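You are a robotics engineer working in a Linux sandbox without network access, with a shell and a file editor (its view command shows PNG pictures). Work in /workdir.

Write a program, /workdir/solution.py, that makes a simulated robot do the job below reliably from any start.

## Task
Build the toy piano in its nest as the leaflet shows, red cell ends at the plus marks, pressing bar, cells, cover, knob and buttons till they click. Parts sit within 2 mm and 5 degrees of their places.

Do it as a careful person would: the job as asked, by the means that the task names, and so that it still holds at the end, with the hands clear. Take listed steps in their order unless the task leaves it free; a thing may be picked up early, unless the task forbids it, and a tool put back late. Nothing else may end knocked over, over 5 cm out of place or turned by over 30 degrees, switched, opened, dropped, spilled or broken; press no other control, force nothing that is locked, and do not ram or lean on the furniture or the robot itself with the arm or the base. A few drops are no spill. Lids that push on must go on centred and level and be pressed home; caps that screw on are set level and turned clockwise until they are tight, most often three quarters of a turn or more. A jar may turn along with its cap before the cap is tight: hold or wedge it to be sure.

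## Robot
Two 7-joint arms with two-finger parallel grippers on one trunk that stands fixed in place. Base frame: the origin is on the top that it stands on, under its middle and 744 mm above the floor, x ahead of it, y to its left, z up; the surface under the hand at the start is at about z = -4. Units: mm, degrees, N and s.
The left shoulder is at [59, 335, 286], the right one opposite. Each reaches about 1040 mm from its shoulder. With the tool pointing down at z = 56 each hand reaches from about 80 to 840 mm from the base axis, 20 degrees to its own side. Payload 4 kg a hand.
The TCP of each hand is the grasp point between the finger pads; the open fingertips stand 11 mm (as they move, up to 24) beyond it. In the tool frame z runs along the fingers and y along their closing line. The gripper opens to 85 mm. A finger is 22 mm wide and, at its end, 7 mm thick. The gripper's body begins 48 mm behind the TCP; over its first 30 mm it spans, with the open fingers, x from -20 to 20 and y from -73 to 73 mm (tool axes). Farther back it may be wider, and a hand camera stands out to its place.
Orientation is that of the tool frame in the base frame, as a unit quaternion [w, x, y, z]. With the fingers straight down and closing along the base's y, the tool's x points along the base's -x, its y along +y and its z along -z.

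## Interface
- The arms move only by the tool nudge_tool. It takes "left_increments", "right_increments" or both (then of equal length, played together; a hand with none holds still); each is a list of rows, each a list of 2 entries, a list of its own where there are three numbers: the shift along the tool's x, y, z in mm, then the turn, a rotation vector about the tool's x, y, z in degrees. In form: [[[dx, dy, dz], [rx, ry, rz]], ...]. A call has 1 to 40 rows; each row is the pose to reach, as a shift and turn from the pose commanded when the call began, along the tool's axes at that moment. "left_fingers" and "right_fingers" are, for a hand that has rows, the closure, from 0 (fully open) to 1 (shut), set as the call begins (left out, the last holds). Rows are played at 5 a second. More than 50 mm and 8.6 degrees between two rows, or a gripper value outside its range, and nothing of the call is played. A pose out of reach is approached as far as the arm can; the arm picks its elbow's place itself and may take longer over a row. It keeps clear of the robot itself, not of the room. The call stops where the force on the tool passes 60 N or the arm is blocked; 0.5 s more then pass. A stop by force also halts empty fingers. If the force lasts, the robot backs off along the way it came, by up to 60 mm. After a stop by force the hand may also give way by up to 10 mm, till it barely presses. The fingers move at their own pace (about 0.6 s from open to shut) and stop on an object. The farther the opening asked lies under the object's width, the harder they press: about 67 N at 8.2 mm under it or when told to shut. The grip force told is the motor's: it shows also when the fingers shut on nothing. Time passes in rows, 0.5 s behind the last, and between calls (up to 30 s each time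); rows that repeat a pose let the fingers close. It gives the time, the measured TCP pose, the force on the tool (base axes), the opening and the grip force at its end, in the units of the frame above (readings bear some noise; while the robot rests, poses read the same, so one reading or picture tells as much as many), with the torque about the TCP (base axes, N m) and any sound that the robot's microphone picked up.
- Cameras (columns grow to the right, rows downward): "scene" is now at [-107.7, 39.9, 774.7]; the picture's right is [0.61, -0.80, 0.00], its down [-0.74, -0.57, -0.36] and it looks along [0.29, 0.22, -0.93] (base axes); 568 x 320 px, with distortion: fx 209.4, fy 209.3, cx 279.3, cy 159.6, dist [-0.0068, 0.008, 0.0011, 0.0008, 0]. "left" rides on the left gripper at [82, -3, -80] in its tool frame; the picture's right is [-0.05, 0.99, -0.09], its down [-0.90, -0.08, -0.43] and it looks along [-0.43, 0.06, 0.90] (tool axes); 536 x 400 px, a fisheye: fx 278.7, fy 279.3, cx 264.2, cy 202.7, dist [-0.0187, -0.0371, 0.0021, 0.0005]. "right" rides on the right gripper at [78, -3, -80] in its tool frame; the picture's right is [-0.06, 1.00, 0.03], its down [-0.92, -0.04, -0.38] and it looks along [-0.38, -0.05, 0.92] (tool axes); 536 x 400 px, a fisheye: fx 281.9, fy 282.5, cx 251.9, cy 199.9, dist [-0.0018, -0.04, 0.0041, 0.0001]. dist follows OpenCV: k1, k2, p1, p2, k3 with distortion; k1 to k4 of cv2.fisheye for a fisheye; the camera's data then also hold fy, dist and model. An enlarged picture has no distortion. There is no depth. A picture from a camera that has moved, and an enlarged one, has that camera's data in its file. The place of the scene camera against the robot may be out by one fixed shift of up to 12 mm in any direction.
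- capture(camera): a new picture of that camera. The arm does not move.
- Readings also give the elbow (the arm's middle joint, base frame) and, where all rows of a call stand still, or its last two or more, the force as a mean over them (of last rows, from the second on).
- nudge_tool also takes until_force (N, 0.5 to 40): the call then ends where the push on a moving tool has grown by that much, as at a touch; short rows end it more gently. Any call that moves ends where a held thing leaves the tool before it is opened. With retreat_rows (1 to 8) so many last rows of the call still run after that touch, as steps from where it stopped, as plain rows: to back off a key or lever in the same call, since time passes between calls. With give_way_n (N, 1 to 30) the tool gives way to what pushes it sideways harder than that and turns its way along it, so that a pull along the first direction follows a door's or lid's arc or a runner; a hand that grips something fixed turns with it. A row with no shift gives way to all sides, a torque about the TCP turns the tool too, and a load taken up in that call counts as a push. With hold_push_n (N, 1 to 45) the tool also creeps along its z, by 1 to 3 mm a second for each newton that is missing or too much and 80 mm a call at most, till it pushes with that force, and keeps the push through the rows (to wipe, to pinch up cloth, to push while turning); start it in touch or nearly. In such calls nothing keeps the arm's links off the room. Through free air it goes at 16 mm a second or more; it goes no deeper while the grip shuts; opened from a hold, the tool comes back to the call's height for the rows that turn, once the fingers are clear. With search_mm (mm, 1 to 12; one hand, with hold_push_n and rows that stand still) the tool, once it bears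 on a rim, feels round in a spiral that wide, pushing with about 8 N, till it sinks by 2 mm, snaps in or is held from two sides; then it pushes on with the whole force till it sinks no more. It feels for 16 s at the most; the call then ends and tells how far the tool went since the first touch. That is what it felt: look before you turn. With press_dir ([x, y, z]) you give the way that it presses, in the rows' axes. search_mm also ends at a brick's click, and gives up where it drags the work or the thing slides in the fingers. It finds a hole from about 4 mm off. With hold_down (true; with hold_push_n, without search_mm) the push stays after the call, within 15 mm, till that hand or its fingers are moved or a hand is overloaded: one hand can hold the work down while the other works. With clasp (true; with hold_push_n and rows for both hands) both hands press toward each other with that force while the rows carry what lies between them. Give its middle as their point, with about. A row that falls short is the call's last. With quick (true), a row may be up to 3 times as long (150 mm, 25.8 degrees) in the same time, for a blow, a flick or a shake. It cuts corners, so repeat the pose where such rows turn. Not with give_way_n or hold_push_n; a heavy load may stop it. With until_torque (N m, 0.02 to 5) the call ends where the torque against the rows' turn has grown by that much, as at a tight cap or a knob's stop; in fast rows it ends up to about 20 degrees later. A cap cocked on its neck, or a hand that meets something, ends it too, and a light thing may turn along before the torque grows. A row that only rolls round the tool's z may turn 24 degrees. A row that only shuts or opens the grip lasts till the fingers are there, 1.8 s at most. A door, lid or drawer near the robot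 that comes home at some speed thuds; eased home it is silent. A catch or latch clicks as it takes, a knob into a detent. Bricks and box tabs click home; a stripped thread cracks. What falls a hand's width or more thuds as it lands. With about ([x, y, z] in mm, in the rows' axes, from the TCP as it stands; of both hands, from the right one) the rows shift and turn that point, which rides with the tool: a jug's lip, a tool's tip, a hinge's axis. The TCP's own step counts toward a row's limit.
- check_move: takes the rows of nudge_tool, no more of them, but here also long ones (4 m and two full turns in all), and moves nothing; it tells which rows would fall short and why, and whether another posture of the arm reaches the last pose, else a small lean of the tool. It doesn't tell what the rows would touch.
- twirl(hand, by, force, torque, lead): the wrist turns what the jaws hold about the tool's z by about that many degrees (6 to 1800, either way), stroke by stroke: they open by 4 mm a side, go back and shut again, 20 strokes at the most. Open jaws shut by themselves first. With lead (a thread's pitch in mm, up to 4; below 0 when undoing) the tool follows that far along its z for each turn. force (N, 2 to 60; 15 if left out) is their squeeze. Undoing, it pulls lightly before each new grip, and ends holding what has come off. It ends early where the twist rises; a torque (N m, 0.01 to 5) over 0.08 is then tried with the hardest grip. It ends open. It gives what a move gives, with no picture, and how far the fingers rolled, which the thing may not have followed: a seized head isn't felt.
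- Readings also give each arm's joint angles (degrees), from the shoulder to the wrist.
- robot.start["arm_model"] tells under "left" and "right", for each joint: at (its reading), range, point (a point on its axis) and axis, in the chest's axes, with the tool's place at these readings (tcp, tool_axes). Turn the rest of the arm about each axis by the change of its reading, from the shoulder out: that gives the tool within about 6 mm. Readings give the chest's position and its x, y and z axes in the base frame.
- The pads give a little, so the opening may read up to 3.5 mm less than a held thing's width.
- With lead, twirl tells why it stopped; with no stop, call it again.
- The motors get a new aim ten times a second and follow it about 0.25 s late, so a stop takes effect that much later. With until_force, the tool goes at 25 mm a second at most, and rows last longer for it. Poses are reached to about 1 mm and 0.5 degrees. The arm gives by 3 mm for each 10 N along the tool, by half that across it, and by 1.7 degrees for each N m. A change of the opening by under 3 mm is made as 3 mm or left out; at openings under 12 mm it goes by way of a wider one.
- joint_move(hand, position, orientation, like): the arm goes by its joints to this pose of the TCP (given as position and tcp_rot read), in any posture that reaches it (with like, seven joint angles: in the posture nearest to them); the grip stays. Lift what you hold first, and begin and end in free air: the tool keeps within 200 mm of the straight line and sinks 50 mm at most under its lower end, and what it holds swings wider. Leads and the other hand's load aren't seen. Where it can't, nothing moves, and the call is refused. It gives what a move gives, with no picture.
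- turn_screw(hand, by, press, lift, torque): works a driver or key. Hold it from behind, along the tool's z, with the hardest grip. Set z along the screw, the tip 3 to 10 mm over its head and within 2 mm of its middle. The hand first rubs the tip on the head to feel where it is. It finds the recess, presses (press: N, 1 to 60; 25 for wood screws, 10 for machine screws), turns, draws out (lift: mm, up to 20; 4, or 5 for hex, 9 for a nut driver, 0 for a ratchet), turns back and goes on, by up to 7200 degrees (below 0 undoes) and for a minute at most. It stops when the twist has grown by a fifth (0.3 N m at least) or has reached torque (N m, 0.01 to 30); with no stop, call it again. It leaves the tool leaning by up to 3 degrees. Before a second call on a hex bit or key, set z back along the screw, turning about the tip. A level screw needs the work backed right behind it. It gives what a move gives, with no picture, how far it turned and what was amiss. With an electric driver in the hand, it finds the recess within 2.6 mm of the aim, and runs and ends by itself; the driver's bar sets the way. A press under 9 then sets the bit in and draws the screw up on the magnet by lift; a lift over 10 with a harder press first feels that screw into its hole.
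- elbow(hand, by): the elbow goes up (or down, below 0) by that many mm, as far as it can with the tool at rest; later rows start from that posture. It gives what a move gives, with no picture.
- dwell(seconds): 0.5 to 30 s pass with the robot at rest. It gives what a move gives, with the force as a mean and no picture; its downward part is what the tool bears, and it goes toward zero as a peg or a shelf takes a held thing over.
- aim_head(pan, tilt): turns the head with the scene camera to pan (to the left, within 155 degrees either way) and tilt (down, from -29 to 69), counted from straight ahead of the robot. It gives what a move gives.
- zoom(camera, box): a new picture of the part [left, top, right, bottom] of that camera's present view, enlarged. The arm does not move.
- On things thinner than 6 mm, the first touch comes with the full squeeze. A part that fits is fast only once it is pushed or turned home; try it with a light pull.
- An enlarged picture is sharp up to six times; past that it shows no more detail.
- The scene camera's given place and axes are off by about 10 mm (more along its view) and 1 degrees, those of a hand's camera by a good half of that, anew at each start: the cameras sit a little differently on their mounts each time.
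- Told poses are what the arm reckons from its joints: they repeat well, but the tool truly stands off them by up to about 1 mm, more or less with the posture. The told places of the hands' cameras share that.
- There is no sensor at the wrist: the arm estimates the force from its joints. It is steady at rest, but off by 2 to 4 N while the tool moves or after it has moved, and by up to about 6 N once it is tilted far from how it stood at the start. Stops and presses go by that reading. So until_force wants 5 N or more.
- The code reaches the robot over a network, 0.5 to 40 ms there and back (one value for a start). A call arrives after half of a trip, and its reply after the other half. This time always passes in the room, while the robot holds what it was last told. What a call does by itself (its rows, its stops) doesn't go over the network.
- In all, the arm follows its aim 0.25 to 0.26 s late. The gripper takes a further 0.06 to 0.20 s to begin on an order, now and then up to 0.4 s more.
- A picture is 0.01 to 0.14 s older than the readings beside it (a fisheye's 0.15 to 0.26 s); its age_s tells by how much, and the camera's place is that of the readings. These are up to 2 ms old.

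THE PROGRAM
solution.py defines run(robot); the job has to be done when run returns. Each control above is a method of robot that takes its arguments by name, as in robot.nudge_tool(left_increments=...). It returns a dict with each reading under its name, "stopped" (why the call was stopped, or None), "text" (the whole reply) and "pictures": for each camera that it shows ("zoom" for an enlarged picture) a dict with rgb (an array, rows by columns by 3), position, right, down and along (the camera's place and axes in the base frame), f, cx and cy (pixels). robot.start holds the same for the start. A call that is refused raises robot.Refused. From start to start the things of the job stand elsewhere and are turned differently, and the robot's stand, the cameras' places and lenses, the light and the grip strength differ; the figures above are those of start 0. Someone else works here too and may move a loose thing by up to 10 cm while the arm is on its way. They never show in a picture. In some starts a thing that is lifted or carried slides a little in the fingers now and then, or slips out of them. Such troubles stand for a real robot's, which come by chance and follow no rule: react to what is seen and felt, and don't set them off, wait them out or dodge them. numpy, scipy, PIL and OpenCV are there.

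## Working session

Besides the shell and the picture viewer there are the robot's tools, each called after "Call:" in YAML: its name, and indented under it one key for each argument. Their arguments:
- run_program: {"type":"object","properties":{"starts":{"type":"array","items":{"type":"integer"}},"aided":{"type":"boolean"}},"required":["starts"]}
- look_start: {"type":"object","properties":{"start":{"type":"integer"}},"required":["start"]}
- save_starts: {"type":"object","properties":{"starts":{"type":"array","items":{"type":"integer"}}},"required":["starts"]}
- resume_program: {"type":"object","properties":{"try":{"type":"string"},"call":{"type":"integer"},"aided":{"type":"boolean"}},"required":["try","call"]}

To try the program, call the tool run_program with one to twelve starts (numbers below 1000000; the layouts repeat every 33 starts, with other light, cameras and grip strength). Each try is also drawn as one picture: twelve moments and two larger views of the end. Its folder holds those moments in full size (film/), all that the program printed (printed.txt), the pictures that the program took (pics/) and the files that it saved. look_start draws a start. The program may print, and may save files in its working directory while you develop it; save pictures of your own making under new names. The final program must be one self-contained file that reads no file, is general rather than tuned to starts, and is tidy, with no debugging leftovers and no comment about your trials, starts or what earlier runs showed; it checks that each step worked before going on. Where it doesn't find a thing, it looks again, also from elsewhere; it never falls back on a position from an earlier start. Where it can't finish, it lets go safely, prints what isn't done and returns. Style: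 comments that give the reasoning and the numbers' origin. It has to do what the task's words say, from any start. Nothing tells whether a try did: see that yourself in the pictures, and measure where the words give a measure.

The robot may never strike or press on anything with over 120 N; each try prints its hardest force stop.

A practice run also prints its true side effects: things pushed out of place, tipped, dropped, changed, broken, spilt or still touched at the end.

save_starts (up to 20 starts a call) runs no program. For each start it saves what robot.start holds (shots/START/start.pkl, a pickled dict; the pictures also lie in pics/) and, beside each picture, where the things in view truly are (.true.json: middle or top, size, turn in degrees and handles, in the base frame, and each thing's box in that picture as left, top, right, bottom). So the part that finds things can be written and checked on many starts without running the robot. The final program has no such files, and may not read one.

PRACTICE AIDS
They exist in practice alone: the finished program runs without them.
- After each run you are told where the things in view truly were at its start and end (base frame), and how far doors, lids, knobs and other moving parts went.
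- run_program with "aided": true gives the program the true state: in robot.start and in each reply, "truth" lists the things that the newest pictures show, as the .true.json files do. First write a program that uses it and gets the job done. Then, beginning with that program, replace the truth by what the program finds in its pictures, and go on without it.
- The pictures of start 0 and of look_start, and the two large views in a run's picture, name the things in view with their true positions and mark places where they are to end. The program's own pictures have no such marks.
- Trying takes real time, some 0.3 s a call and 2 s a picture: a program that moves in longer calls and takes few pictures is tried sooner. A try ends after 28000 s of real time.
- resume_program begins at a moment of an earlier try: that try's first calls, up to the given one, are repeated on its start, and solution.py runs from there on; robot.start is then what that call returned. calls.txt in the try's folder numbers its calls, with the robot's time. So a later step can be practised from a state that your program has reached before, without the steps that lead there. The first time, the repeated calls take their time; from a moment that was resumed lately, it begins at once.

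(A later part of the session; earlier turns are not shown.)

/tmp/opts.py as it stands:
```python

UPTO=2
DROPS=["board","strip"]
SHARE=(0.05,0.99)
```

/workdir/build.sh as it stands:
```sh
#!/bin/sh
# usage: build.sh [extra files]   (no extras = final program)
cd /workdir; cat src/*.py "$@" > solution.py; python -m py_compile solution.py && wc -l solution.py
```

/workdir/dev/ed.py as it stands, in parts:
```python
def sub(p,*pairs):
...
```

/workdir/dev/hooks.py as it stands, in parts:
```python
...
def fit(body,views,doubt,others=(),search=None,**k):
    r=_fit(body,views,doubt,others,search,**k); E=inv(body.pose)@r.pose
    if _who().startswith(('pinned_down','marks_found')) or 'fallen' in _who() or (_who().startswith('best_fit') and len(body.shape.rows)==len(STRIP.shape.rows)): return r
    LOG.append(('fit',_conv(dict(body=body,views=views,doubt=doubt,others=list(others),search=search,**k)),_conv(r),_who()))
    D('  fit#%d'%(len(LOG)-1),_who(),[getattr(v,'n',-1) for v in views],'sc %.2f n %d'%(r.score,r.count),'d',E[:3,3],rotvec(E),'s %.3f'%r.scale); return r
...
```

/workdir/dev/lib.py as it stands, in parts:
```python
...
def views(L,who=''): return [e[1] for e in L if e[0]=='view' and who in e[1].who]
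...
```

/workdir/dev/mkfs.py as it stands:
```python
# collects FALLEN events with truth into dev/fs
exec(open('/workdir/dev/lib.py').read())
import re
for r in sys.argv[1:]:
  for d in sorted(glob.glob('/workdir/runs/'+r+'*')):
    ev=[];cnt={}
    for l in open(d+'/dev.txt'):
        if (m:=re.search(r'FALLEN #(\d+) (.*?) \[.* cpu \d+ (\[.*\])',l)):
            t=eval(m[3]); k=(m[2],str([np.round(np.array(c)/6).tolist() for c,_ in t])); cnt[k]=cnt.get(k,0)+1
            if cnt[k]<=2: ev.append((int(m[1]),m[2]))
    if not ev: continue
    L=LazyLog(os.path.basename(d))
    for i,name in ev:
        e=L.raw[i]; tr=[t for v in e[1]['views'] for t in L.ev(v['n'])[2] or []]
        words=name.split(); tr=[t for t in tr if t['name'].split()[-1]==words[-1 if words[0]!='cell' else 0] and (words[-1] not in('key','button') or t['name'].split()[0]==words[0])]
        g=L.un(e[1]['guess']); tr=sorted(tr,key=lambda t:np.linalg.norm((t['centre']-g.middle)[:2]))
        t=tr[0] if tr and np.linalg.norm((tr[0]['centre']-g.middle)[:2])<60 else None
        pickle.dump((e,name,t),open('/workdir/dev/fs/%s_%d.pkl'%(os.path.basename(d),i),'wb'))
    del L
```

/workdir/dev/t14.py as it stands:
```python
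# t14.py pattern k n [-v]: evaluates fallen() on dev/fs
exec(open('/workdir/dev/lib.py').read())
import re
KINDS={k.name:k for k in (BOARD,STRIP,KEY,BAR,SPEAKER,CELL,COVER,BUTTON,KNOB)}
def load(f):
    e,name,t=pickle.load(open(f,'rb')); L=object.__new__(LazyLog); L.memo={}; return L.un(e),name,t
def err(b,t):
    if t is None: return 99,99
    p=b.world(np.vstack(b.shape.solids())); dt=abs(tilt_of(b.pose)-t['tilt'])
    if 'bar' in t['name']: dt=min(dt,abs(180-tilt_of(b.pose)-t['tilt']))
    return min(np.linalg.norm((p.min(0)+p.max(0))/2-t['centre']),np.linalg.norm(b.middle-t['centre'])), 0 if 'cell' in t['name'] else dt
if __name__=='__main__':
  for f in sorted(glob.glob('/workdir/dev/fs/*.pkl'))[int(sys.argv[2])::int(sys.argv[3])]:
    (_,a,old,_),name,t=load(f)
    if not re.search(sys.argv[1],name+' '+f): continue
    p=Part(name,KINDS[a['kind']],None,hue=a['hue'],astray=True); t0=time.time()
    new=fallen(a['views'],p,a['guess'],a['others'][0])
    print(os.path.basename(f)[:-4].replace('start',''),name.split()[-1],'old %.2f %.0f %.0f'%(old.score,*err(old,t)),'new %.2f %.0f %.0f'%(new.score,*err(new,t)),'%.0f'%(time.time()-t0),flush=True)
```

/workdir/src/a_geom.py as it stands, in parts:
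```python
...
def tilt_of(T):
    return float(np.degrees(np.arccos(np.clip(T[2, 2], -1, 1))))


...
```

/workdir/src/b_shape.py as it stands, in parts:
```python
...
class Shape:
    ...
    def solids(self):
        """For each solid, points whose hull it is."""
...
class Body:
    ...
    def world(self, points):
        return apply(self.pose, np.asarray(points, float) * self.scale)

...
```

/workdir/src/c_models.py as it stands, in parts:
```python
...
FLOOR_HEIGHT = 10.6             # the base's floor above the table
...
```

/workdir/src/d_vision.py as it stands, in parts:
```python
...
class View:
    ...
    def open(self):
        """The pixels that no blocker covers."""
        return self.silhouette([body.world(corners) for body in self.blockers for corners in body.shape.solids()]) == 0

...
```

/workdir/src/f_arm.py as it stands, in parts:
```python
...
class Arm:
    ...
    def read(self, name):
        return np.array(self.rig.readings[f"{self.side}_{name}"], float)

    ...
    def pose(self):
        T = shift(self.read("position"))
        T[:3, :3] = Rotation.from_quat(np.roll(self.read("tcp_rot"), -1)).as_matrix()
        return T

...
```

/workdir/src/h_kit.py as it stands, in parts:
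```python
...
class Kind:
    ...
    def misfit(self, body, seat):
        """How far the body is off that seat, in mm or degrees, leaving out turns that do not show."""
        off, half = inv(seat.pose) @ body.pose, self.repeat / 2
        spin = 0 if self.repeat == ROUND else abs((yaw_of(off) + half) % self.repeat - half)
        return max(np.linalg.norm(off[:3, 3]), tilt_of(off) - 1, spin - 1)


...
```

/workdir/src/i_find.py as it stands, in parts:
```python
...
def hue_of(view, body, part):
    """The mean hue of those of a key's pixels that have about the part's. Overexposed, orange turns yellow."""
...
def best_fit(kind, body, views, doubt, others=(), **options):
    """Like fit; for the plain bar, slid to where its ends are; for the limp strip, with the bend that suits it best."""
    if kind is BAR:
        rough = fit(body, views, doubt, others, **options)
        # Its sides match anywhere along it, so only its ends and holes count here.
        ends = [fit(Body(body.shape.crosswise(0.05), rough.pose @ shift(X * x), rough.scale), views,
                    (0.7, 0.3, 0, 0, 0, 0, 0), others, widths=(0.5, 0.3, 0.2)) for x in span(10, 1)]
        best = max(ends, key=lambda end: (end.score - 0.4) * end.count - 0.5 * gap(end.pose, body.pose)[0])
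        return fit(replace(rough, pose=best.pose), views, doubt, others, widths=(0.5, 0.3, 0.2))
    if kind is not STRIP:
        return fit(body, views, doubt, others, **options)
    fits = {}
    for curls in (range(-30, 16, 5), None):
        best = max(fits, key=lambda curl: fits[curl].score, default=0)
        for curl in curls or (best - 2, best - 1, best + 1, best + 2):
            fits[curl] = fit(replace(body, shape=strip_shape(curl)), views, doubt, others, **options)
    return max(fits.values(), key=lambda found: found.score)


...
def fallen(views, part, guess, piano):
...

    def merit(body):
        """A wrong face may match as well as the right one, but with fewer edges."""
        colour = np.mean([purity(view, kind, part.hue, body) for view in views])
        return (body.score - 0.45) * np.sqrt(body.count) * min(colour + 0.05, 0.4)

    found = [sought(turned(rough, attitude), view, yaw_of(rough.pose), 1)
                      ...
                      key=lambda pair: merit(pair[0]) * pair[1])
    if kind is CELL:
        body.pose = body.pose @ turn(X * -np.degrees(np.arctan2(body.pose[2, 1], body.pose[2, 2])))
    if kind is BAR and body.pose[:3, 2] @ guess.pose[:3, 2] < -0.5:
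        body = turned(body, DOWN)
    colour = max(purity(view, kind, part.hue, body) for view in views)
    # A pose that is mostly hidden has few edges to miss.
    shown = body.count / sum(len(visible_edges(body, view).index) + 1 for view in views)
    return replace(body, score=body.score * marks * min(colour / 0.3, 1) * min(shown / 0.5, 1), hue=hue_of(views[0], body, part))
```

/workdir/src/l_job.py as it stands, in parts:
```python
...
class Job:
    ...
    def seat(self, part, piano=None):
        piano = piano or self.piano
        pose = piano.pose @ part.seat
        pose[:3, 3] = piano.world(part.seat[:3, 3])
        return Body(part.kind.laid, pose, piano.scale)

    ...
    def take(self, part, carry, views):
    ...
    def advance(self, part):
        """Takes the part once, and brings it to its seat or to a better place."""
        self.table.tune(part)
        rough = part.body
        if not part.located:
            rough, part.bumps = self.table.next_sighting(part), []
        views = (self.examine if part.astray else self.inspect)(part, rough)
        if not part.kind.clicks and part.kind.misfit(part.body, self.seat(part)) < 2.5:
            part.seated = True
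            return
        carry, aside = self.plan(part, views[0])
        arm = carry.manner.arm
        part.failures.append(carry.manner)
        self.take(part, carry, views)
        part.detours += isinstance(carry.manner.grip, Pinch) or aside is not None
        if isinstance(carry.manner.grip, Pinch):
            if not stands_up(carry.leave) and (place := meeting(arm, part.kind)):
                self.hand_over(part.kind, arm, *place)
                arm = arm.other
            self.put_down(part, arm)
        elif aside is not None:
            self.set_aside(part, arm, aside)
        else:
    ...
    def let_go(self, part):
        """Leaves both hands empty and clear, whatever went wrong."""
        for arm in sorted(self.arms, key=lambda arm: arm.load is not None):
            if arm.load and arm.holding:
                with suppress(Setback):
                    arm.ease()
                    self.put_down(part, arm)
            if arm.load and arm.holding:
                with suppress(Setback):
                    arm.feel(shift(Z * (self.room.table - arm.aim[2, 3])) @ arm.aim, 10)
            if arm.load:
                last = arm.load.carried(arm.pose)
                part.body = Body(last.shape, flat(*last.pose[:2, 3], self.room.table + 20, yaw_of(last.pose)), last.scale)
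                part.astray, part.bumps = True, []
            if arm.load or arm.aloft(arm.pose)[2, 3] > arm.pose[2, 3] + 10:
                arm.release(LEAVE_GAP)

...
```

View /workdir/v/a.png

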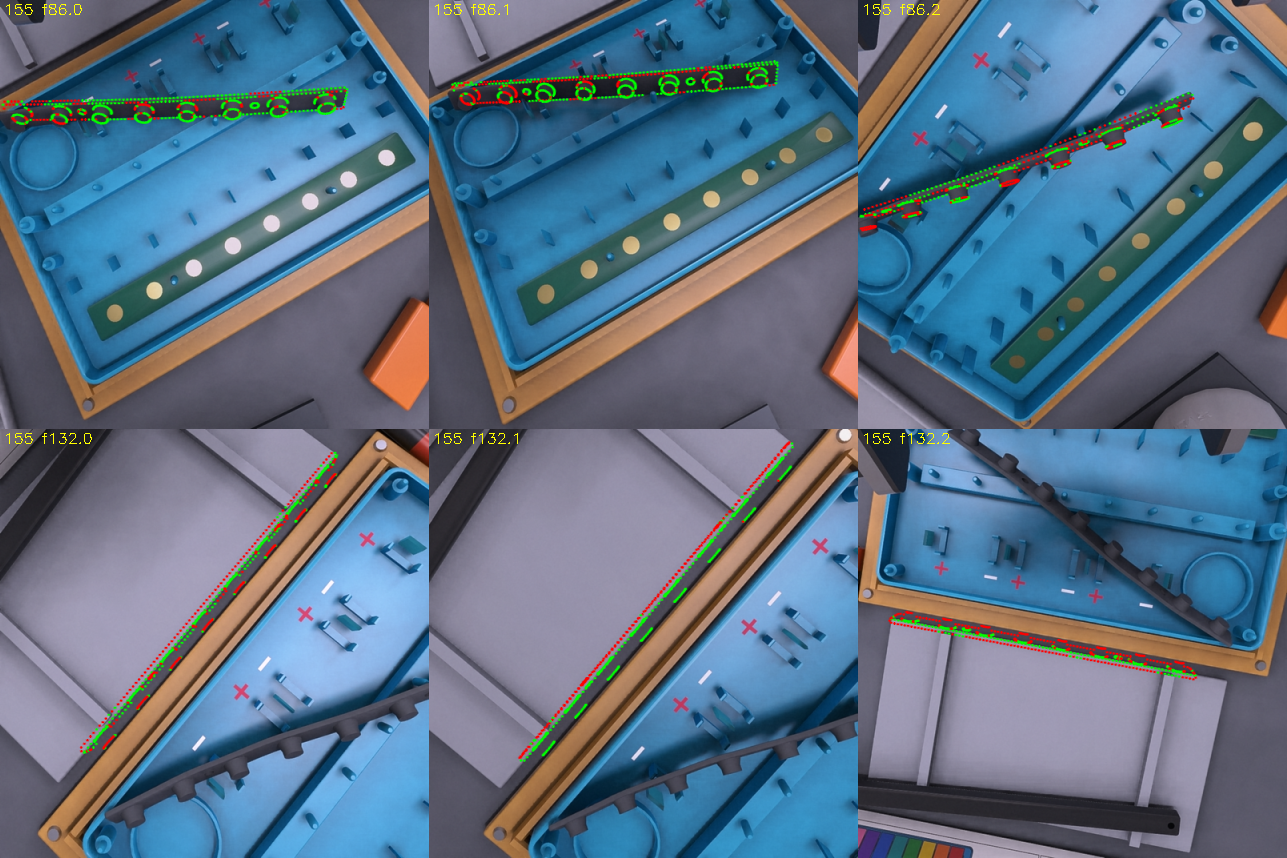

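```bash
cd /workdir && grep -n "def strip_shape" -A26 src/c_models.py; cat src/h_kit.py; cat src/j_plan.py
```

```text
70:def strip_shape(curl=0.0):
71-    """The rubber strip, with its ends bent up (or down, below 0) by curl degrees."""
72-    s = Shape(1.0)
73-    s.box((-110, -8, 0), (110, 8, 2.8), step=2.5)
74-    s.boxes.clear()
75-    for x in KEY_X:
76-        s.circle((x, 0, 8.8), 4.8, 90, 10)
77-        s.circle((x, 0, 2.8), 6.0, -90, 10)
78-    for x in (-56, 56):
79-        s.hole(x, 2.35, 2.8)
80-    # Under its own weight a beam's slope grows fastest near the middle and levels off outward.
81-    along = np.linspace(-110, 110, 221)
82-    slope = np.radians(curl) * np.sign(along) * (1 - (1 - np.abs(along) / 110) ** 3)
83-    line = np.cumsum(np.column_stack([np.cos(slope), 0 * slope, np.sin(slope)]), axis=0)
84-    line = (line + line[::-1] * (-1, 1, 1)) / 2
85-    s.spine = line - line[110]
86-
87-    def bent(points):
88-        angle = np.interp(points[:, 0], along, slope)
89-        spin = Rotation.from_rotvec(-angle[:, None] * Y)
90-        middle = np.column_stack([np.interp(points[:, 0], along, c) for c in s.spine.T])
91-        return middle + spin.apply(points * (0, 1, 1)), spin
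92-
93-    s.rows[:, :3], spin = bent(s.rows[:, :3])
94-    for i in (3, 6, 9):
95-        s.rows[:, i:i + 3] = spin.apply(s.rows[:, i:i + 3])
96-    for p in bent(np.outer(np.arange(-100, 101, 20), X))[0]:
# ---------------------------------------------------------------------------
# The parts: how each kind is held, and where each one belongs.
# ---------------------------------------------------------------------------
HUES = dict(red=3, orange=26, yellow=50, green=129, teal=179, blue=224, purple=268, pink=332)
ROUND = 15      # a round part counts as looking the same after every turn of so many degrees


@dataclass(frozen=True)
class Grip:
    """Where the pads take an upright part. Lengths are in the part's own frame, at scale 1."""
    width: float            # between the pads
    tips: float             # the height down to which the fingertips reach
    top: float              # the part's height there
    place: tuple = (0, 0)
    heading: int = 0        # the way that the held faces run
    cost: float = 0.0
    slack: float = 1.6      # how far short of that the fingertips may stop

    @property
    def depth(self):
        return self.top - self.tips

    def shifted(self, *offsets):
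        """This grip, and the same at these offsets along x, for where something is in the way."""
        return [replace(self, place=(x, self.place[1]), cost=20 * (abs(x) > abs(offsets[0]))) for x in offsets]


@dataclass(frozen=True)
class Pinch:
    """Where the pads may take a part that lies anyhow, from any side that is square to their closing line."""
    place: tuple
    line: tuple
    width: float
    reach: float            # how far beyond that place the fingertips go
    depth: float = 10.0
    slack: float = 3.0


@dataclass(eq=False)
class Kind:
    name: str
    shape: Shape
    repeat: int             # the turn after which it looks the same
    grips: list
    pinches: list
    entry: float            # how far above its seat it meets the pins or rims that guide it
    rest: float = 3.0       # about how high above the table its origin waits
    squeeze: float = 9.0    # how far under its width the fingers are told to close
    drop: float = 0.0       # how far above its seat it is let go, where the fingers have no room lower down
    droop: float = 0.0      # how far its ends hang down in the hand, as they swing
    clicks: bool = False

    @property
    def size(self):
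        return self.shape.size

    @property
    def long(self):
        return self.repeat == 180

    @property
    def laid(self):
        """Its shape on a flat surface; the strip's own is that in which it sags between the rails of its rack."""
        return strip_shape() if self is STRIP else self.shape

    def misfit(self, body, seat):
        """How far the body is off that seat, in mm or degrees, leaving out turns that do not show."""
        off, half = inv(seat.pose) @ body.pose, self.repeat / 2
        spin = 0 if self.repeat == ROUND else abs((yaw_of(off) + half) % self.repeat - half)
        return max(np.linalg.norm(off[:3, 3]), tilt_of(off) - 1, spin - 1)


def along(*sections):
    """Pinches every 14 mm along a long part, from (height of the middle, line, width, reach)."""
    return [Pinch((x, 0, z), tuple(line), width, reach) for x in span(42, 14) for z, line, width, reach in sections]


def all_round(diameter, height, reach):
    return ([Pinch((0, 0, height / 2), tuple(turn(Z * yaw)[:3, 0]), diameter, reach) for yaw in range(0, 180, ROUND)]
            + [Pinch((0, 0, height / 2), tuple(Z), height, 0)])


# The board and the rubber strip are held by their edges, so gently, and deep, since the pads ride up
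# over less than 2 mm; the board between two of the base's fins. A key's body has neighbours 2 mm
# away, but the stems are 20 mm apart. The plain bar is held off its middle, so that the camera sees
# one of its ends. The rings around the speaker and the buttons are 6 mm high.
BOARD = Kind("contact board", board_shape(), 180, Grip(22, -2.3, 1.6).shifted(14, -14, 42, -42),
             along((0.8, Y, 22, 3), (0.8, Z, 1.6, -3)), 10.6, rest=13.6, squeeze=3.5, drop=7.5)
STRIP = Kind("dome strip", strip_shape(8), 180, [Grip(16, -2.3, 2.8, slack=3.5)],
             along((1.4, Y, 16, 3), (4.4, Z, 8.8, 2)), 9, rest=7, squeeze=3.5, drop=3.5, droop=45)
KEY = Kind("key", key_shape(), 360,
           [Grip(8.1, 5, 13.75, (0, -22), 90, slack=4), Grip(25.8, 4, 14, (0, -72), 90, 30, slack=5)],
           [Pinch((0, y, 7), tuple(line), width, reach) for y, line, width, reach in (
               (-22, X, 8.1, 2), (-22, Z, 13.75, 3), (-55, X, 25.8, 2), (-55, Z, 14, -3), (-75, X, 25.8, 2))], 14, rest=2)
BAR = Kind("key bar", bar_shape(), 180, Grip(14, 1.5, 8).shifted(28, 56),
           along((4, Y, 14, 3), (4, Z, 8, 1)), 7.5, rest=13.6, clicks=True)
SPEAKER = Kind("speaker", speaker_shape(), ROUND, [Grip(39.6, 6, 12)], all_round(39.6, 12, 0), 6, squeeze=5, drop=3)
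CELL = Kind("cell", cell_shape(), 360, Grip(14.3, -3.5, 3.5).shifted(0, 20, -20) + [Grip(50.4, -3.5, 3.5, (0, 0), 90, 20)],
            [Pinch((x, 0, 0), tuple(turn(X * roll)[:3, 1]), 14.3, 3.5) for x in span(20, 10) for roll in (0, 25, -25)]
            + [Pinch((0, 0, 0), tuple(X), 50.4, 3)], 12.3, rest=12, clicks=True)
COVER = Kind("cover", cover_shape(), 360, Grip(8.6, 7.5, 24, (0, 9.3), slack=4).shifted(0, 25, -25),
             [Pinch((0, 9.3, 14), tuple(Y), 8.6, 5)], 8, rest=22.7, clicks=True)
BUTTON = Kind("button", cap_shape(8.95, 12.85, 6.8, 15.7), ROUND, [Grip(17.9, 7, 12.85)],
              all_round(17.9, 14, -0.5), 6, rest=4, clicks=True)
KNOB = Kind("knob", cap_shape(12.45, 13.4, 11.1, 15.2), ROUND, [Grip(24.9, 5, 13.4, slack=3.5)],
            all_round(24.9, 14, 0), 9, rest=4, clicks=True)


@dataclass(eq=False)
class Part:
    name: str
    kind: Kind
    seat: np.ndarray        # its pose on the base
    colour: str = None
    hue: float = None       # the middle of the hues in which it is sought
    body: Body = None       # where it was last known to be
    home: np.ndarray = None     # where it was first found
    located: bool = False   # whether it should still be there
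    astray: bool = False    # whether it has fallen, and may lie on any face
    seated: bool = False
    detours: int = 0        # how often it has been set down on the way
    failures: list = field(default_factory=list)    # the manners of holding it that did not work out
    bumps: list = field(default_factory=list)       # where the fingers met something beside it

    @property
    def looks(self):
        """The same for parts that can stand in for each other."""
        return self.kind.name, self.colour

    def slip_cost(self, tilt):
        """Off a flat surface, only the corners of tilted pads get hold of the board's thin edges."""
        racked = not self.astray or self.home is not None and gap(self.body.pose, self.home)[0] < 8
        return 0 if self.kind is not BOARD or racked or tilt_of(self.body.pose) > 10 else 4 * max(0, 20 - abs(tilt))


def parts_list(hues, redness):
    """The parts in the leaflet's order, with the colours read from it and the cells turned to the plus marks."""
    def coloured(kind, seats, seen, names):
        _, order = linear_sum_assignment(wrap(np.subtract.outer(seen, [HUES[name] for name in names])) ** 2)
        return [Part(f"{names[i]} {kind.name}", kind, seat, names[i], HUES[names[i]]) for i, seat in zip(order, seats)]

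    names = list(HUES)
    return [Part(BOARD.name, BOARD, shift(0, -72, 2.05)),
            Part(STRIP.name, STRIP, shift(0, -72, 3.65)),
            *coloured(KEY, [shift(x, 0, 12.8) for x in KEY_X], hues[:8], names),
            Part(BAR.name, BAR, shift(0, 0, 25.6)),
            Part(SPEAKER.name, SPEAKER, shift(-96, 39, 0)),
            *[Part(f"cell {i + 1}", CELL, flat(x, 41, 10.9, 0 if redness[i] > 0 else 180)) for i, x in enumerate(CELL_X)],
            Part(COVER.name, COVER, shift(0, 19, 38.7)),
            *coloured(KNOB, [shift(94, 27, 38.7)], hues[11:], names),
            *coloured(BUTTON, [shift(x, -14, 38.7) for x in SOCKET_X], hues[8:11], names)]


# ---------------------------------------------------------------------------
# Choosing the hand and the grasp.
# ---------------------------------------------------------------------------
TAKE_GAP, LEAVE_GAP = 8.0, 3.5      # how much wider than a part the fingers stand to take it and to let it go
MEET_GAP = 20.0                     # and to take it from the other hand
DETOUR = 45                         # the cost of setting a part down on the way and taking it anew


@cache
def grasp_pose(grip, scale, heading, tilt):
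    """The TCP in the part's frame. The hand tilts about its closing line, so the pads stay flat on the part."""
    x, up = (a.ravel() for a in np.meshgrid(span(11, 0.25), np.arange(0, 30, 0.25)))
    pad = np.column_stack([x, 0 * x, fingertip(grip.width * scale) - up])
    rounded = np.hypot(np.maximum(np.abs(x) - 8, 0), np.maximum(3 - up, 0)) <= 3
    pad = apply(hand_pose(heading, tilt), pad[rounded])
    lift = grip.tips * scale - pad[:, 2].min()
    touch = pad[pad[:, 2] + lift < grip.top * scale].mean(0)
    return shift(*(np.array(grip.place) * scale - touch[:2]), lift) @ hand_pose(heading, tilt)


def finger_points(opening):
    """Points all over the last 30 mm of both fingers: the pads, and the links behind them."""
    x, y, up = (a.ravel() for a in np.meshgrid(span(1, 0.25), span(1, 0.2), (0, 4, 7.5, 12.5, 18, 24, 30)))
    pads = np.column_stack([10 * x, np.copysign(opening / 2, y) + 6.6 * y, fingertip(opening) - up])
    links = pads * (0.8, 1, 1) + np.outer(y * np.interp(up, (7.5, 12.5), (4.7, 6.6)), Y)
    return np.vstack([pads, links[up > 7]])


def fingertip_marks(opening):
    """Two slabs just beyond the fingertips, to stand for whatever they have run into."""
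    marks = Shape()
    for y in (-opening / 2 - 6.6, opening / 2):
        marks.box((-8, y, fingertip(opening) - 1), (8, y + 6.6, fingertip(opening) + 3), edges=False)
    return marks


def crowding(T, opening, obstacles):
    """How many of the fingers' points lie in or under these bodies."""
    points = apply(T, finger_points(opening))
    return sum(body.shape.hides(body.local(points), body.local(T[:3, 3] + 1e4 * Z), 0.2).sum() for body in obstacles)


def clutter(view, body, T, opening):
    """A cost for the edges that the view shows beside the body, where the fingertips would come down.

    A few millimetres of a cradle outweigh a detour. The edges beside a long part are mostly those of its rack, well below it.
    """
    tip = fingertip(opening)
    profile = ((11.5, -3, 0), (11.5, 7.5, 0), (11.5, -3, 8), (11.5, 7.5, 8), (8.5, 11.5, 8))
    prints = [apply(T, [(a * x, g * (opening / 2 + y), tip - z) for a in (-1, 1) for x, y, z in profile]) for g in (-1, 1)]
    px = view.f / view.project(body.middle)[1]
    own = view.silhouette([body.world(corners) for corners in body.shape.solids()])
    own = cv2.dilate(own, np.ones((int(3 * px) | 1,) * 2))
    steps, details = (np.count_nonzero(edges & (view.silhouette(prints) > own)) / px for edges in (view.steps, view.details))
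    return min(1.5 * steps + 22 * np.sqrt(details), 30 if body.size > 150 else 200)


@dataclass(frozen=True)
class Manner:
    """How a part sits in a hand."""
    arm: Arm
    grip: object        # a Grip or a Pinch
    heading: int
    tilt: int


def roomy_grips(grip, body, obstacles):
    """The grip moved along the body to where the fingers have most room: between two fins, they have 1 mm to spare."""
    grips = [replace(grip, place=(grip.place[0] + x, 0), cost=abs(x) / 3) for x in span(14, 1)]
    found = []
    for tilt, yaw in itertools.product((0, 13), (0, 180)):
        crowds = [crowding(raised(body.pose @ turn(Z * yaw) @ grasp_pose(other, body.scale, 0, tilt), 3),
                           grip.width * body.scale + TAKE_GAP, obstacles) + other.cost for other in grips]
        found.append(grips[2 + np.argmin(np.convolve(crowds, (1, 2, 3, 2, 1), "valid"))])
    return found


def holds(arms, kind, grips, body, spare, hindrance):
    """The ways to hold the body, as {manner: (cost, grasp)}, each at its best turn within the part's symmetry.

    A cost of 10 is about as bad as a tilt of 20 degrees. hindrance(T, opening) gives the cost of what is in the way.
    """
    found = {}
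    for grip, back, tilt in itertools.product(dict.fromkeys(grips), (0, 180), (0, 13, -13, 20, -20, 30, 40, 50)):
        if back and kind.repeat < 360:
            continue
        opening = grip.width * body.scale + spare
        for yaw in range(0, 360, kind.repeat):
            grasp = turn(Z * yaw) @ grasp_pose(grip, body.scale, grip.heading + back, tilt)
            T = body.pose @ grasp
            strains = {arm: arm.strain(opening, T, shift(Z * 70) @ T) for arm in arms}
            if min(strains.values()) < np.inf:
                # Tilted backward, the camera comes low and sees the part at a glancing angle.
                cost = grip.cost + max(tilt ** 2 / 40, -1.5 * tilt) + hindrance(T, opening)
                for arm, strain in strains.items():
                    manner = Manner(arm, grip, grip.heading + back, tilt)
                    if cost + strain < found.get(manner, [np.inf])[0]:
                        found[manner] = (cost + strain, grasp)
    return found


@dataclass
class Carry:
    """One hand takes a part with one grasp and sets it down with another that the part's symmetry makes alike."""
    cost: float
    manner: Manner
    take: np.ndarray
    leave: np.ndarray


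def best_carry(start, end, failures):
    """The cheapest manner that both sets of holds share; one that has failed costs more each time, and so does its arm."""
    carries = [Carry(start[manner][0] + end[manner][0] + sum(20 * (other == manner) + 8 * (other.arm is manner.arm) for other in failures),
                     manner, start[manner][1], end[manner][1]) for manner in start if manner in end]
    return min(carries, key=lambda carry: carry.cost, default=Carry(np.inf, None, None, None))


def pinch_poses(pinch, body, tilts):
    """Costs, sides, tilts and poses of the TCP for that pinch. Friction holds a part that sits 16 degrees askew."""
    frame = body.pose_at(pinch.place[0])
    line = frame[:3, :3] @ pinch.line
    heading, slope = np.degrees([np.arctan2(line[1], line[0]), np.arcsin(np.clip(line[2], -1, 1))])
    for side, tilt, askew in itertools.product((90, -90), tilts, (0, 8, -8, 16)):
        lean = slope - askew * np.copysign(1, slope)
        # Leaning farther, the knuckles would come down to the height of the base's pins.
        if askew <= max(abs(slope), 8) and abs(lean) < 36:
            yield (lean ** 2 / 30 + tilt ** 2 / 60 + 1.3 * abs(askew) + abs(pinch.place[0]) / 2, side, tilt,
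                   shift(apply(frame, np.array(pinch.place) * body.scale)) @ turn(unit(np.cross(line, Z)) * lean)
                   @ hand_pose(heading + side, tilt) @ shift(Z * (pinch.reach - fingertip(pinch.width))))


def stands_up(grasp):
    """Whether the hand can set the part upright on the table with this grasp."""
    return grasp[2, 2] < -0.6 and abs(grasp[2, 1]) < 0.45


def best_pinch(arms, part, obstacles, seen):
    """How to pick up a part that lies anyhow. seen(T, opening) gives the cost of what a picture shows in the way."""
    carries = [Carry(np.inf, None, None, None)]
    for pinch in part.kind.pinches:
        width = pinch.width * part.body.scale
        for cost, side, tilt, T in pinch_poses(pinch, part.body, (0, 20, 45)):
            grasp = inv(part.body.pose_at(pinch.place[0])) @ T
            # The fingers need room both open and shut, but may stop a little short.
            cost += (12 * np.sqrt(sum(crowding(raised(T, 2), width + spare, obstacles) for spare in (0, TAKE_GAP)))
                     + seen(T, width + TAKE_GAP) + DETOUR * (not stands_up(grasp)) + part.slip_cost(tilt))
            for arm in arms:
                manner = Manner(arm, pinch, side, tilt)
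                failed = sum(other.grip == pinch for other in part.failures) + part.failures.count(manner)
                carries.append(Carry(cost + arm.strain(width + TAKE_GAP, T, raised(T, 70)) + 15 * failed,
                                     manner, grasp, grasp))
    return min(carries, key=lambda carry: carry.cost)


def carry_askew(arm, T):
    """Brings a long part to above T, turned by 30 degrees on the way, unless it has to turn farther anyhow.

    Should it fall, it then comes to lie across the base's walls and rail, not in a groove too narrow for the fingers.
    """
    here, there = arm.aloft(arm.aim), arm.aloft(T)
    ways = [(0, [])]
    for yaw, share in itertools.product((30, -30, 20, -20), (0, 0.1, 0.2)):
        poses = [U @ arm.load.pose @ turn(Z * yaw) @ inv(arm.load.pose) for U in (blend(here, there, share), there)]
        poses = [U for U in poses if arm.strain(arm.opening, U) < 40 and arm.clearance(U, load=arm.load) > 10]
        if gap(here, there)[1] < 90:
            ways.append((50 * share + sum(arm.strain(arm.opening, U) - 40 - 2 * abs(yaw) for U in poses), poses))
    for U in min(ways, key=lambda way: way[0])[1]:
        arm.travel(U)


def meeting(giver, kind):
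    """Where the hands can meet in the air so that the other one takes the load from its top side.

    Gives the giver's pose, the taker's pinch and its grasp, or None.
    """
    taker, load = giver.other, giver.load
    own, grasps = giver.balls(np.eye(4)), []
    for pinch in kind.pinches:
        for cost, _, _, grasp in pinch_poses(pinch, Body(kind.laid, np.eye(4), load.scale), (0, 20)):
            balls = taker.balls(load.pose @ grasp, pinch.width + MEET_GAP)
            room = np.min(np.linalg.norm(own[:, None, :3] - balls[:, :3], axis=2) - own[:, 3:] - balls[:, 3])
            if room > 5:
                grasps.append((cost + 3 * max(0, 15 - room) + gap(load.pose @ grasp, np.eye(4))[0] / 2, pinch, grasp))
    options = [(np.inf, None)]
    places = [(280, 0), (360, 0), (440, 0), (360, 120), (360, -120)]
    for (cost, pinch, grasp), place, lean, spin in itertools.product(
            sorted(grasps, key=lambda option: option[0])[:6], places, (45, 70, 90), range(0, 360, 30)):
        T = shift(*place, giver.room.table + 200) @ turn(X * -giver.sign * lean) @ hand_pose(spin, 0)
        U = T @ load.pose @ grasp
        # Each hand comes from its own side. The limp strip must not stand on end.
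        if U[1, 2] * giver.sign > 0.4 and U[2, 2] < 0.3:
            for arm, V in ((giver, T), (taker, U)):
                drawn_back = V @ shift(Z * -90)
                cost += arm.strain(WIDE, V, drawn_back) + 3 * max(0, 50 - arm.clearance(drawn_back, WIDE))
            options.append((cost + 100 * kind.long * abs((T @ load.pose)[2, 0]), (T, pinch, grasp)))
    return min(options, key=lambda option: option[0])[1]
```

```bash
cd /workdir && sed -n 96,100p src/c_models.py && grep -n "def pose_at" -A12 src/b_shape.py && cat /tmp/e.py 2>/dev/null | head -5; cat dev/ed.py; cat > /tmp/e.py <<'EOF'
exec(open('/workdir/dev/ed.py').read())
sub('src/c_models.py',
'''def strip_shape(curl=0.0):
    """The rubber strip, with its ends bent up (or down, below 0) by curl degrees."""''',
'''def strip_shape(curl=0.0, twist=0.0):
    """The rubber strip, with its ends bent up (or down, below 0) and twisted by so many degrees."""''',
'''        spin = Rotation.from_rotvec(-angle[:, None] * Y)
''','''        spin = Rotation.from_rotvec(-angle[:, None] * Y) * Rotation.from_rotvec(np.radians(twist) * points * X / 110)
''')
sub('src/i_find.py',
'''    fits = {}
    for curls in.....def second_opinion''',
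'''
    @cache
    def bent(curl, twist):
        return fit(replace(body, shape=strip_shape(curl, twist)), views, doubt, others, **options)

    curl = max(range(-30, 16, 5), key=lambda curl: bent(curl, 0).score)
    # It twists only where it leans on something.
    twist = max(range(-30, 31, 10) if tilt_of(body.pose) > 20 else [0], key=lambda twist: bent(curl, twist).score)
    return max((bent(curl + more, twist) for more in range(-2, 3)), key=lambda found: found.score)


''',
'''        return (body.score - 0.45) * np.sqrt(body.count) * min(colour + 0.05, 0.4)
''','''        return (body.score * on_top(body) - 0.45) * np.sqrt(body.count) * min(colour + 0.05, 0.4)
''',
'''    def merit(body):
''','''    def on_top(body):
        """A dark gap between two things matches best where the part would be sunk in the table."""
        lowest = body.world(np.vstack(body.shape.solids()))[:, 2].min() - (piano.pose[2, 3] - FLOOR_HEIGHT)
        return np.interp(lowest, (-12, -4), (0.4, 1))

    def merit(body):
''',
'''    return replace(body, score=body.score * marks * min(colour / 0.3, 1) * min(shown / 0.5, 1), hue=hue_of(views[0], body, part))
''','''    score = body.score * marks * on_top(body) * min(colour / 0.3, 1) * min(shown / 0.5, 1)
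    return replace(body, score=score, hue=hue_of(views[0], body, part))
''')
EOF
python3 /tmp/e.py && ./build.sh && python3 dev/mkfs.py 032 && ls dev/fs | wc -l && (python3 dev/t14.py 'strip.*03[12]_' 0 2 > /tmp/a0.txt & python3 dev/t14.py 'strip.*03[12]_' 1 2 > /tmp/a1.txt; wait); sort /tmp/a0.txt /tmp/a1.txt | sed 's/ strip//' 
```

```text
    for p in bent(np.outer(np.arange(-100, 101, 20), X))[0]:
        s.box(p + (-10, -8, 1), p + (10, 8, 1.4), edges=False)
    s.drums += [(p, 4.3, 7.3, 2) for p in bent(np.outer(KEY_X, X))[0]]
    return s

172:    def pose_at(self, x):
173-        """The pose that a bent body would have if it ran straight on from x."""
174-        low, mid, high = np.interp((x - 5, x, x + 5), self.shape.spine[:, 0], self.shape.spine[:, 2])
175-        return (self.pose @ shift(np.array([x, 0, mid]) * self.scale) @ turn(Y * np.degrees(np.arctan2(low - high, 10)))
176-                @ shift(X * -x * self.scale))
177-
178-    @property
179-    def middle(self):
180-        return self.world(self.shape.corners().mean(0))
181-
182-    @property
183-    def size(self):
184-        return self.shape.size
import sys; sys.path.insert(0,'/workdir/dev')
from ed import sub
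sub('j_plan.py','''    for (cost, pinch, grasp), x, lean, spin in itertools.product(.....        U = T @''','''    places = [(280, 0), (360, 0), (440, 0), (360, 120), (360, -120)]
    for (cost, pinch, grasp), place, lean, spin in itertools.product(
            sorted(grasps, key=lambda option: option[0])[:6], places, (45, 70, 90), range(0, 360, 30)):
def sub(p,*pairs):
    p='/workdir/'+(p if '/' in p else 'src/'+p); s=open(p).read()
    for a,b in zip(pairs[::2],pairs[1::2]):
        if '.....' in a:
            x,y=a.split('.....'); assert s.count(x)==1,(p,x,s.count(x)); i=s.index(x); j=s.index(y,i+len(x)) if y else len(s); s=s[:i]+b+s[j:]
        else:
            assert s.count(a)==1,(p,a,s.count(a)); s=s.replace(a,b)
    open(p,'w').write(s)
2579 solution.py
215
031_133_176 old 0.53 1 1 new 0.53 1 1 17
031_133_190 old 0.37 5 3 new 0.37 5 3 17
031_133_274 old 0.59 2 4 new 0.59 2 4 15
031_133_304 old 0.86 0 1 new 0.86 0 1 16
031_133_318 old 0.87 0 0 new 0.87 0 0 17
031_134_79 old 0.59 2 1 new 0.59 2 1 16
031_135_79 old 0.65 1 1 new 0.62 1 1 15
031_136_113 old 0.64 1 0 new 0.64 1 0 16
031_136_83 old 0.00 99 99 new 0.00 99 99 18
031_137_158 old 0.77 2 0 new 0.77 2 0 16
031_137_172 old 0.80 2 1 new 0.80 2 1 15
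031_138_93 old 0.68 1 0 new 0.68 1 0 16
031_139_109 old 0.00 99 99 new 0.00 99 99 18
031_139_123 old 0.42 2 3 new 0.42 2 3 20
031_139_137 old 0.43 1 2 new 0.43 1 2 18
031_139_165 old 0.58 1 1 new 0.58 1 1 19
031_139_179 old 0.58 1 1 new 0.58 1 1 19
031_140_124 old 0.29 2 6 new 0.29 2 6 18
031_140_151 old 0.29 99 99 new 0.29 99 99 17
031_140_215 old 0.17 99 99 new 0.11 99 99 15
031_140_248 old 0.19 99 99 new 0.19 99 99 15
031_141_115 old 0.78 1 0 new 0.78 1 0 16
031_141_85 old 0.00 99 99 new 0.00 99 99 17
031_142_111 old 0.45 3 0 new 0.45 3 0 14
031_142_125 old 0.50 2 0 new 0.50 2 0 16
031_142_139 old 0.60 1 0 new 0.60 1 0 13
031_142_86 old 0.03 99 99 new 0.03 99 99 15
031_142_97 old 0.65 1 0 new 0.65 1 0 14
031_143_82 old 0.60 2 0 new 0.60 2 0 14
031_144_163 old 0.70 3 1 new 0.70 3 1 14
031_144_177 old 0.76 2 1 new 0.76 2 1 14
032_145_100 old 0.71 3 1 new 0.71 3 1 14
032_145_132 old 0.73 1 0 new 0.73 1 0 14
032_145_87 old 0.31 11 2 new 0.48 6 1 15
032_146_104 old 0.49 3 1 new 0.49 3 1 15
032_146_88 old 0.43 99 99 new 0.43 99 99 13
032_147_102 old 0.34 99 99 new 0.34 99 99 13
032_148_116 old 0.68 99 99 new 0.68 99 99 15
032_148_132 old 0.68 2 0 new 0.68 2 0 13
032_149_106 old 0.89 3 0 new 0.89 3 0 15
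032_150_121 old 0.40 1 1 new 0.40 1 1 16
032_150_137 old 0.67 2 1 new 0.67 2 1 13
032_151_134 old 0.64 99 99 new 0.64 99 99 14
032_152_152 old 0.27 1 2 new 0.27 1 2 15
032_152_165 old 0.37 1 3 new 0.37 1 3 15
032_153_101 old 0.17 157 80 new 0.17 157 80 15
032_153_133 old 0.75 2 2 new 0.75 2 2 14
032_154_87 old 0.64 2 0 new 0.64 2 0 14
032_155_100 old 0.25 1 1 new 0.25 1 1 19
032_155_133 old 0.28 99 99 new 0.13 99 99 15
032_155_149 old 0.28 99 99 new 0.11 99 99 13
032_155_87 old 0.26 2 1 new 0.26 2 1 19
032_156_89 old 0.44 1 1 new 0.45 1 1 15
```

```bash
cd /workdir && cat > /tmp/e.py <<'EOF'
exec(open('/workdir/dev/ed.py').read())
sub('src/c_models.py',
'''def strip_shape(curl=0.0, twist=0.0):
    """The rubber strip, with its ends bent up (or down, below 0) and twisted by so many degrees."""''',
'''def strip_shape(curl=0.0):
    """The rubber strip, with its ends bent up (or down, below 0) by curl degrees."""''',
''' * Rotation.from_rotvec(np.radians(twist) * points * X / 110)''','')
sub('src/i_find.py',
'''
    @cache
    def bent(curl, twist):.....def second_opinion''',
'''
    @cache
    def bent(curl):
        return fit(replace(body, shape=strip_shape(curl)), views, doubt, others, **options)

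    curl = max(range(-30, 16, 5), key=lambda curl: bent(curl).score)
    return max((bent(curl + more) for more in range(-2, 3)), key=lambda found: found.score)


''')
sub('src/h_kit.py','''    seated: bool = False
''','''    dropped: bool = False   # whether it has not been in a hand since it fell
    seated: bool = False
''')
sub('src/l_job.py','''        if not part.kind.clicks and part.kind.misfit(part.body, self.seat(part)) < 2.5:
''','''        # What has merely fallen onto its seat is lifted and set down properly.
        if not (part.kind.clicks or part.dropped) and part.kind.misfit(part.body, self.seat(part)) < 2.5:
''',
'''        self.take(part, carry, views)
''','''        part.dropped = False
        self.take(part, carry, views)
''',
'''                part.astray, part.bumps = True, []
''','''                part.astray, part.dropped, part.bumps = True, True, []
''')
sub('src/h_kit.py','''whether it has not been in a hand since it fell''','''whether no hand has gone for it since it fell''')
EOF
python3 /tmp/e.py && dev/b.sh '' && cat dev/b.sh && sed -n 1,200p dev/hooks.py | head -120
```

```text
2717 solution.py
#!/bin/sh
# b.sh 'python settings' [run ck]   dev build
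cd /workdir; printf '\n%s\n' "$1" > /tmp/opts.py
[ -n "$2" ] && python -c "
import base64,zlib;print('CK=',base64.b64encode(zlib.compress(open('runs/$2/ck$3.pkl','rb').read())))" >> /tmp/opts.py
./build.sh /tmp/opts.py dev/hooks.py

# ======== dev hooks ========
import pickle as _pk, time as _tm, traceback as _tb, sys as _sys
np.set_printoptions(suppress=True,linewidth=200,precision=2)
LOG=[]; _memo={}; _keep=[]; _OUT=open('dev.txt','w'); RIG=[None]; NV=[0]
def D(*a):
    _print('%6.1f'%(RIG[0].readings['time'] if RIG[0] else 0),*a,file=_OUT,flush=True)
def _conv(o):
    if isinstance(o,(Shape,View)):
        if o.__dict__.get('_rec',(0,))[0]!=id(o):
            d={k:v for k,v in o.__dict__.items() if k!='_rec'}
            if isinstance(o,View):
                d={k:v for k,v in d.items() if k in('rgb','f','centre','size','pose','blockers','n','who','time')}; d['rgb']=cv2.imencode('.png',o.rgb)[1].tobytes()
            o._rec=(id(o),{'__c':type(o).__name__,**_conv(d)})
        return o._rec[1]
    if isinstance(o,Body): return {'__c':'Body',**_conv(o.__dict__)}
    if isinstance(o,dict): return {k:_conv(v) for k,v in o.items()}
    if isinstance(o,(list,tuple)): return [_conv(v) for v in o]
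    if isinstance(o,np.ndarray): return o.copy()
    return o
Shape.__getstate__=lambda s:{k:v for k,v in s.__dict__.items() if k!='_rec'}
def _who(n=2):
    f=_sys._getframe(n); out=[]
    while f and len(out)<3:
        if not f.f_code.co_name.startswith(('<','_')): out.append(f.f_code.co_name)
        f=f.f_back
    return '<'.join(out)
_look=Arm.look
def _look2(self,*a,**k):
    v=_look(self,*a,**k); v.n=NV[0]; NV[0]+=1; v.who=self.side+' '+_who(); v.time=self.rig.readings['time']; LOG.append(('view',_conv(v),self.rig.readings.get('truth'))); D(' view',v.n,v.who); return v
Arm.look=_look2
_fit=fit
def fit(body,views,doubt,others=(),search=None,**k):
    r=_fit(body,views,doubt,others,search,**k); E=inv(body.pose)@r.pose
    if _who().startswith(('pinned_down','marks_found')) or 'fallen' in _who() or (_who().startswith('best_fit') and len(body.shape.rows)==len(STRIP.shape.rows)): return r
    LOG.append(('fit',_conv(dict(body=body,views=views,doubt=doubt,others=list(others),search=search,**k)),_conv(r),_who()))
    D('  fit#%d'%(len(LOG)-1),_who(),[getattr(v,'n',-1) for v in views],'sc %.2f n %d'%(r.score,r.count),'d',E[:3,3],rotvec(E),'s %.3f'%r.scale); return r
_bf=best_fit
def best_fit(kind,body,views,doubt,others=(),**k):
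    r=_bf(kind,body,views,doubt,others,**k); E=inv(body.pose)@r.pose
    if kind is STRIP:
        LOG.append(('fit',_conv(dict(body=replace(body,shape=r.shape),views=views,doubt=doubt,others=list(others),**k)),_conv(r),_who()))
        D('  fit#%d'%(len(LOG)-1),_who(),[getattr(v,'n',-1) for v in views],'sc %.2f n %d'%(r.score,r.count),'d',E[:3,3],rotvec(E),'curl',[c for c in range(-60,30) if strip_shape(c) is r.shape])
    return r
_spot=spot
def spot(view,part,*a,**k):
    r=_spot(view,part,*a,**k)
    if r: D('  spot',view.n,part.name,' '.join('%.2f%s'%(b.score,b.middle[:2].round().astype(int)) for b in r))
    return r
_call=Rig.call
def _call2(self,name,**a):
    RIG[0]=self
    try: r=_call(self,name,**a)
    except Setback as e: D('REFUSED',e); raise
    self.n=getattr(self,'n',0)+1
    if name in('nudge_tool','joint_move','elbow'):
        h=a.get('hand') or ('left' if 'left_increments' in a else 'right')
        extra={k:v for k,v in r.items() if 'joints allow' not in k and 'stops so far' not in k and not k.startswith(('left_','right_','chest','head')) and k not in('text','time','pictures','truth','stopped')}
        D('   c%d'%self.n,name[:5],h[0],_who(3),len(a.get(h+'_increments',[])),{k:np.round(v,2).tolist() for k,v in a.items() if not k.endswith(('increments','fingers')) and name=='nudge_tool'} or '','p',r[h+'_position'],'F',r[h+'_ft_force'],'o',r[h+'_opening'],r[h+'_grip_force'],'q',np.round(r[h+'_joint angles']).astype(int).tolist(),('STOP '+str(r['stopped'])) if r['stopped'] else '',extra or '')
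    return r
Rig.call=_call2
_print=print
def print(*a,**k):
    if 'DROPS' not in globals(): _print(*a,**k)
    if not k: D('SETBACK' if 'is built' not in str(a[0]) else 'DONE',*a)
def _wrap(cls,name,before=None,after=None):
    f=getattr(cls,name)
    def _w(*a,**k):
        if before: before(*a)
        r=f(*a,**k)
        if after: after(r,*a)
        return r
    setattr(cls,name,_w)
class _P(_pk.Pickler):
    def persistent_id(s,o):
        if o is RIG[0].robot: return 'robot'
        if isinstance(o,Kind): return [k for k,v in globals().items() if v is o][0]
        if isinstance(o,type) and globals().get(o.__name__) is o: return o.__name__
def _ck(job,part):
    job.rig.readings['pictures']=None; job.rig.readings.pop('truth',None)
    for a in job.arms: a.lens={**a.lens,'rgb':np.zeros(a.lens['rgb'].shape[:2]+(0,))}
    if not any(e[0]=='base' for e in LOG):
        LOG.append(('base',_conv(job.table.base))); D('PARTS',[p.name for p in job.parts],[yaw_of(p.seat) for p in job.parts if p.kind is CELL],job.piano.scale,job.piano.pose[:3,3],yaw_of(job.piano.pose))
    with open('ck%d.pkl'%job.rig.n,'wb') as f: _P(f).dump(job)
    D('TRY ck%d'%job.rig.n,part.name,'astray'*part.astray)
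_wrap(Job,'advance',_ck)
def _plan(r,job,part,v):
    c,s=r; m=c.manner; D('PLAN',part.name,part.body.middle,'tilt %.0f'%tilt_of(part.body.pose),m.arm.side,type(m.grip).__name__,np.array(m.grip.place),m.grip.width,m.heading,m.tilt,'%.0f'%c.cost,'' if s is None else ('ASIDE',s[:3,3]))
_wrap(Job,'plan',None,_plan)
_fallen=fallen
def fallen(views,part,guess,piano):
    t=_tm.process_time(); r=_fallen(views,part,guess,piano); LOG.append(('fallen',_conv(dict(views=views,others=[piano],kind=part.kind.name,hue=part.hue,guess=guess)),_conv(r),''))
    D('FALLEN #%d'%(len(LOG)-1),part.name,[v.n for v in views],'sc %.2f n %d'%(r.score,r.count),r.middle,'up',r.pose[2,:3],'cpu %.0f'%(_tm.process_time()-t),[(t['centre'],t['tilt']) for t in RIG[0].readings.get('truth') or [] if t['name'].split()[-1]==part.kind.name.split()[-1] and np.linalg.norm(t['centre']-r.middle)<60]); return r
if 'DROPS' in globals():
    _play=Arm.play; _cur=[None]; _wrap(Job,'advance',lambda j,p:_cur.__setitem__(0,p))
    _goal={}; _done=set()
    def _ins(job,p,arm):
        if p.name not in _done and any(n in p.name for n in DROPS):
            _done.add(p.name); rng=np.random.default_rng(int(abs(arm.pose[0,3])*10+RIG[0].readings['time']*10)); seat=job.seat(p).pose[:2,3]
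            _goal[p.name]=(seat,np.linalg.norm((arm.pose@arm.load.pose)[:2,3]-seat)*(1-rng.uniform(*globals().get('SHARE',(0.3,0.97)))))
    _wrap(Job,'insert',_ins)
    def _play2(self,poses,opening=None,**o):
        if self.load and _cur[0].name in _goal:
            seat,d=_goal[_cur[0].name]; ks=[k for k,T in enumerate(poses) if np.linalg.norm((T@self.load.pose)[:2,3]-seat)<d+25]
            if ks:
                k=max(ks[0],1); del _goal[_cur[0].name]; _play(self,poses[:k]); D('DROPPED',_cur[0].name); return _play(self,poses[k:k+4]+[poses[:k+4][-1]]*2,max(self.opening+8,12.5))
        return _play(self,poses,opening,**o)
    Arm.play=_play2
if 'CK' in globals():
    def run(robot):
        import io,base64,zlib
        u=_pk.Unpickler(io.BytesIO(zlib.decompress(base64.b64decode(CK)))); u.persistent_load=lambda k: robot if k=='robot' else globals()[k]
        job=u.load(); RIG[0]=job.rig; job.rig.readings.update(robot.start)
        for p in job.parts:
            for k,v in Part('',KEY,None).__dict__.items(): p.__dict__.setdefault(k,v)
        if 'resumed' in globals(): return resumed(job)
        job.table.unseen,un=job.table.unseen*0,job.table.unseen
        def _once(j,p):
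            if un is not None and not hasattr(j,'_u'): j._u=1; j.table.unseen=un
        job.__dict__.pop('_u',None); _wrap(Job,'install',_once); job.build()
```

```bash
cd /workdir && cat > /tmp/e.py <<'EOF'
exec(open('/workdir/dev/ed.py').read())
sub('src/l_job.py','''                part.astray, part.dropped, part.bumps = True, True, []
''','''                part.astray, part.bumps = True, []
                part.dropped = (last.pose - self.seat(part).pose)[2, 3] > 30
''')
EOF
python3 /tmp/e.py && dev/b.sh ''
```

```text
2718 solution.py
```

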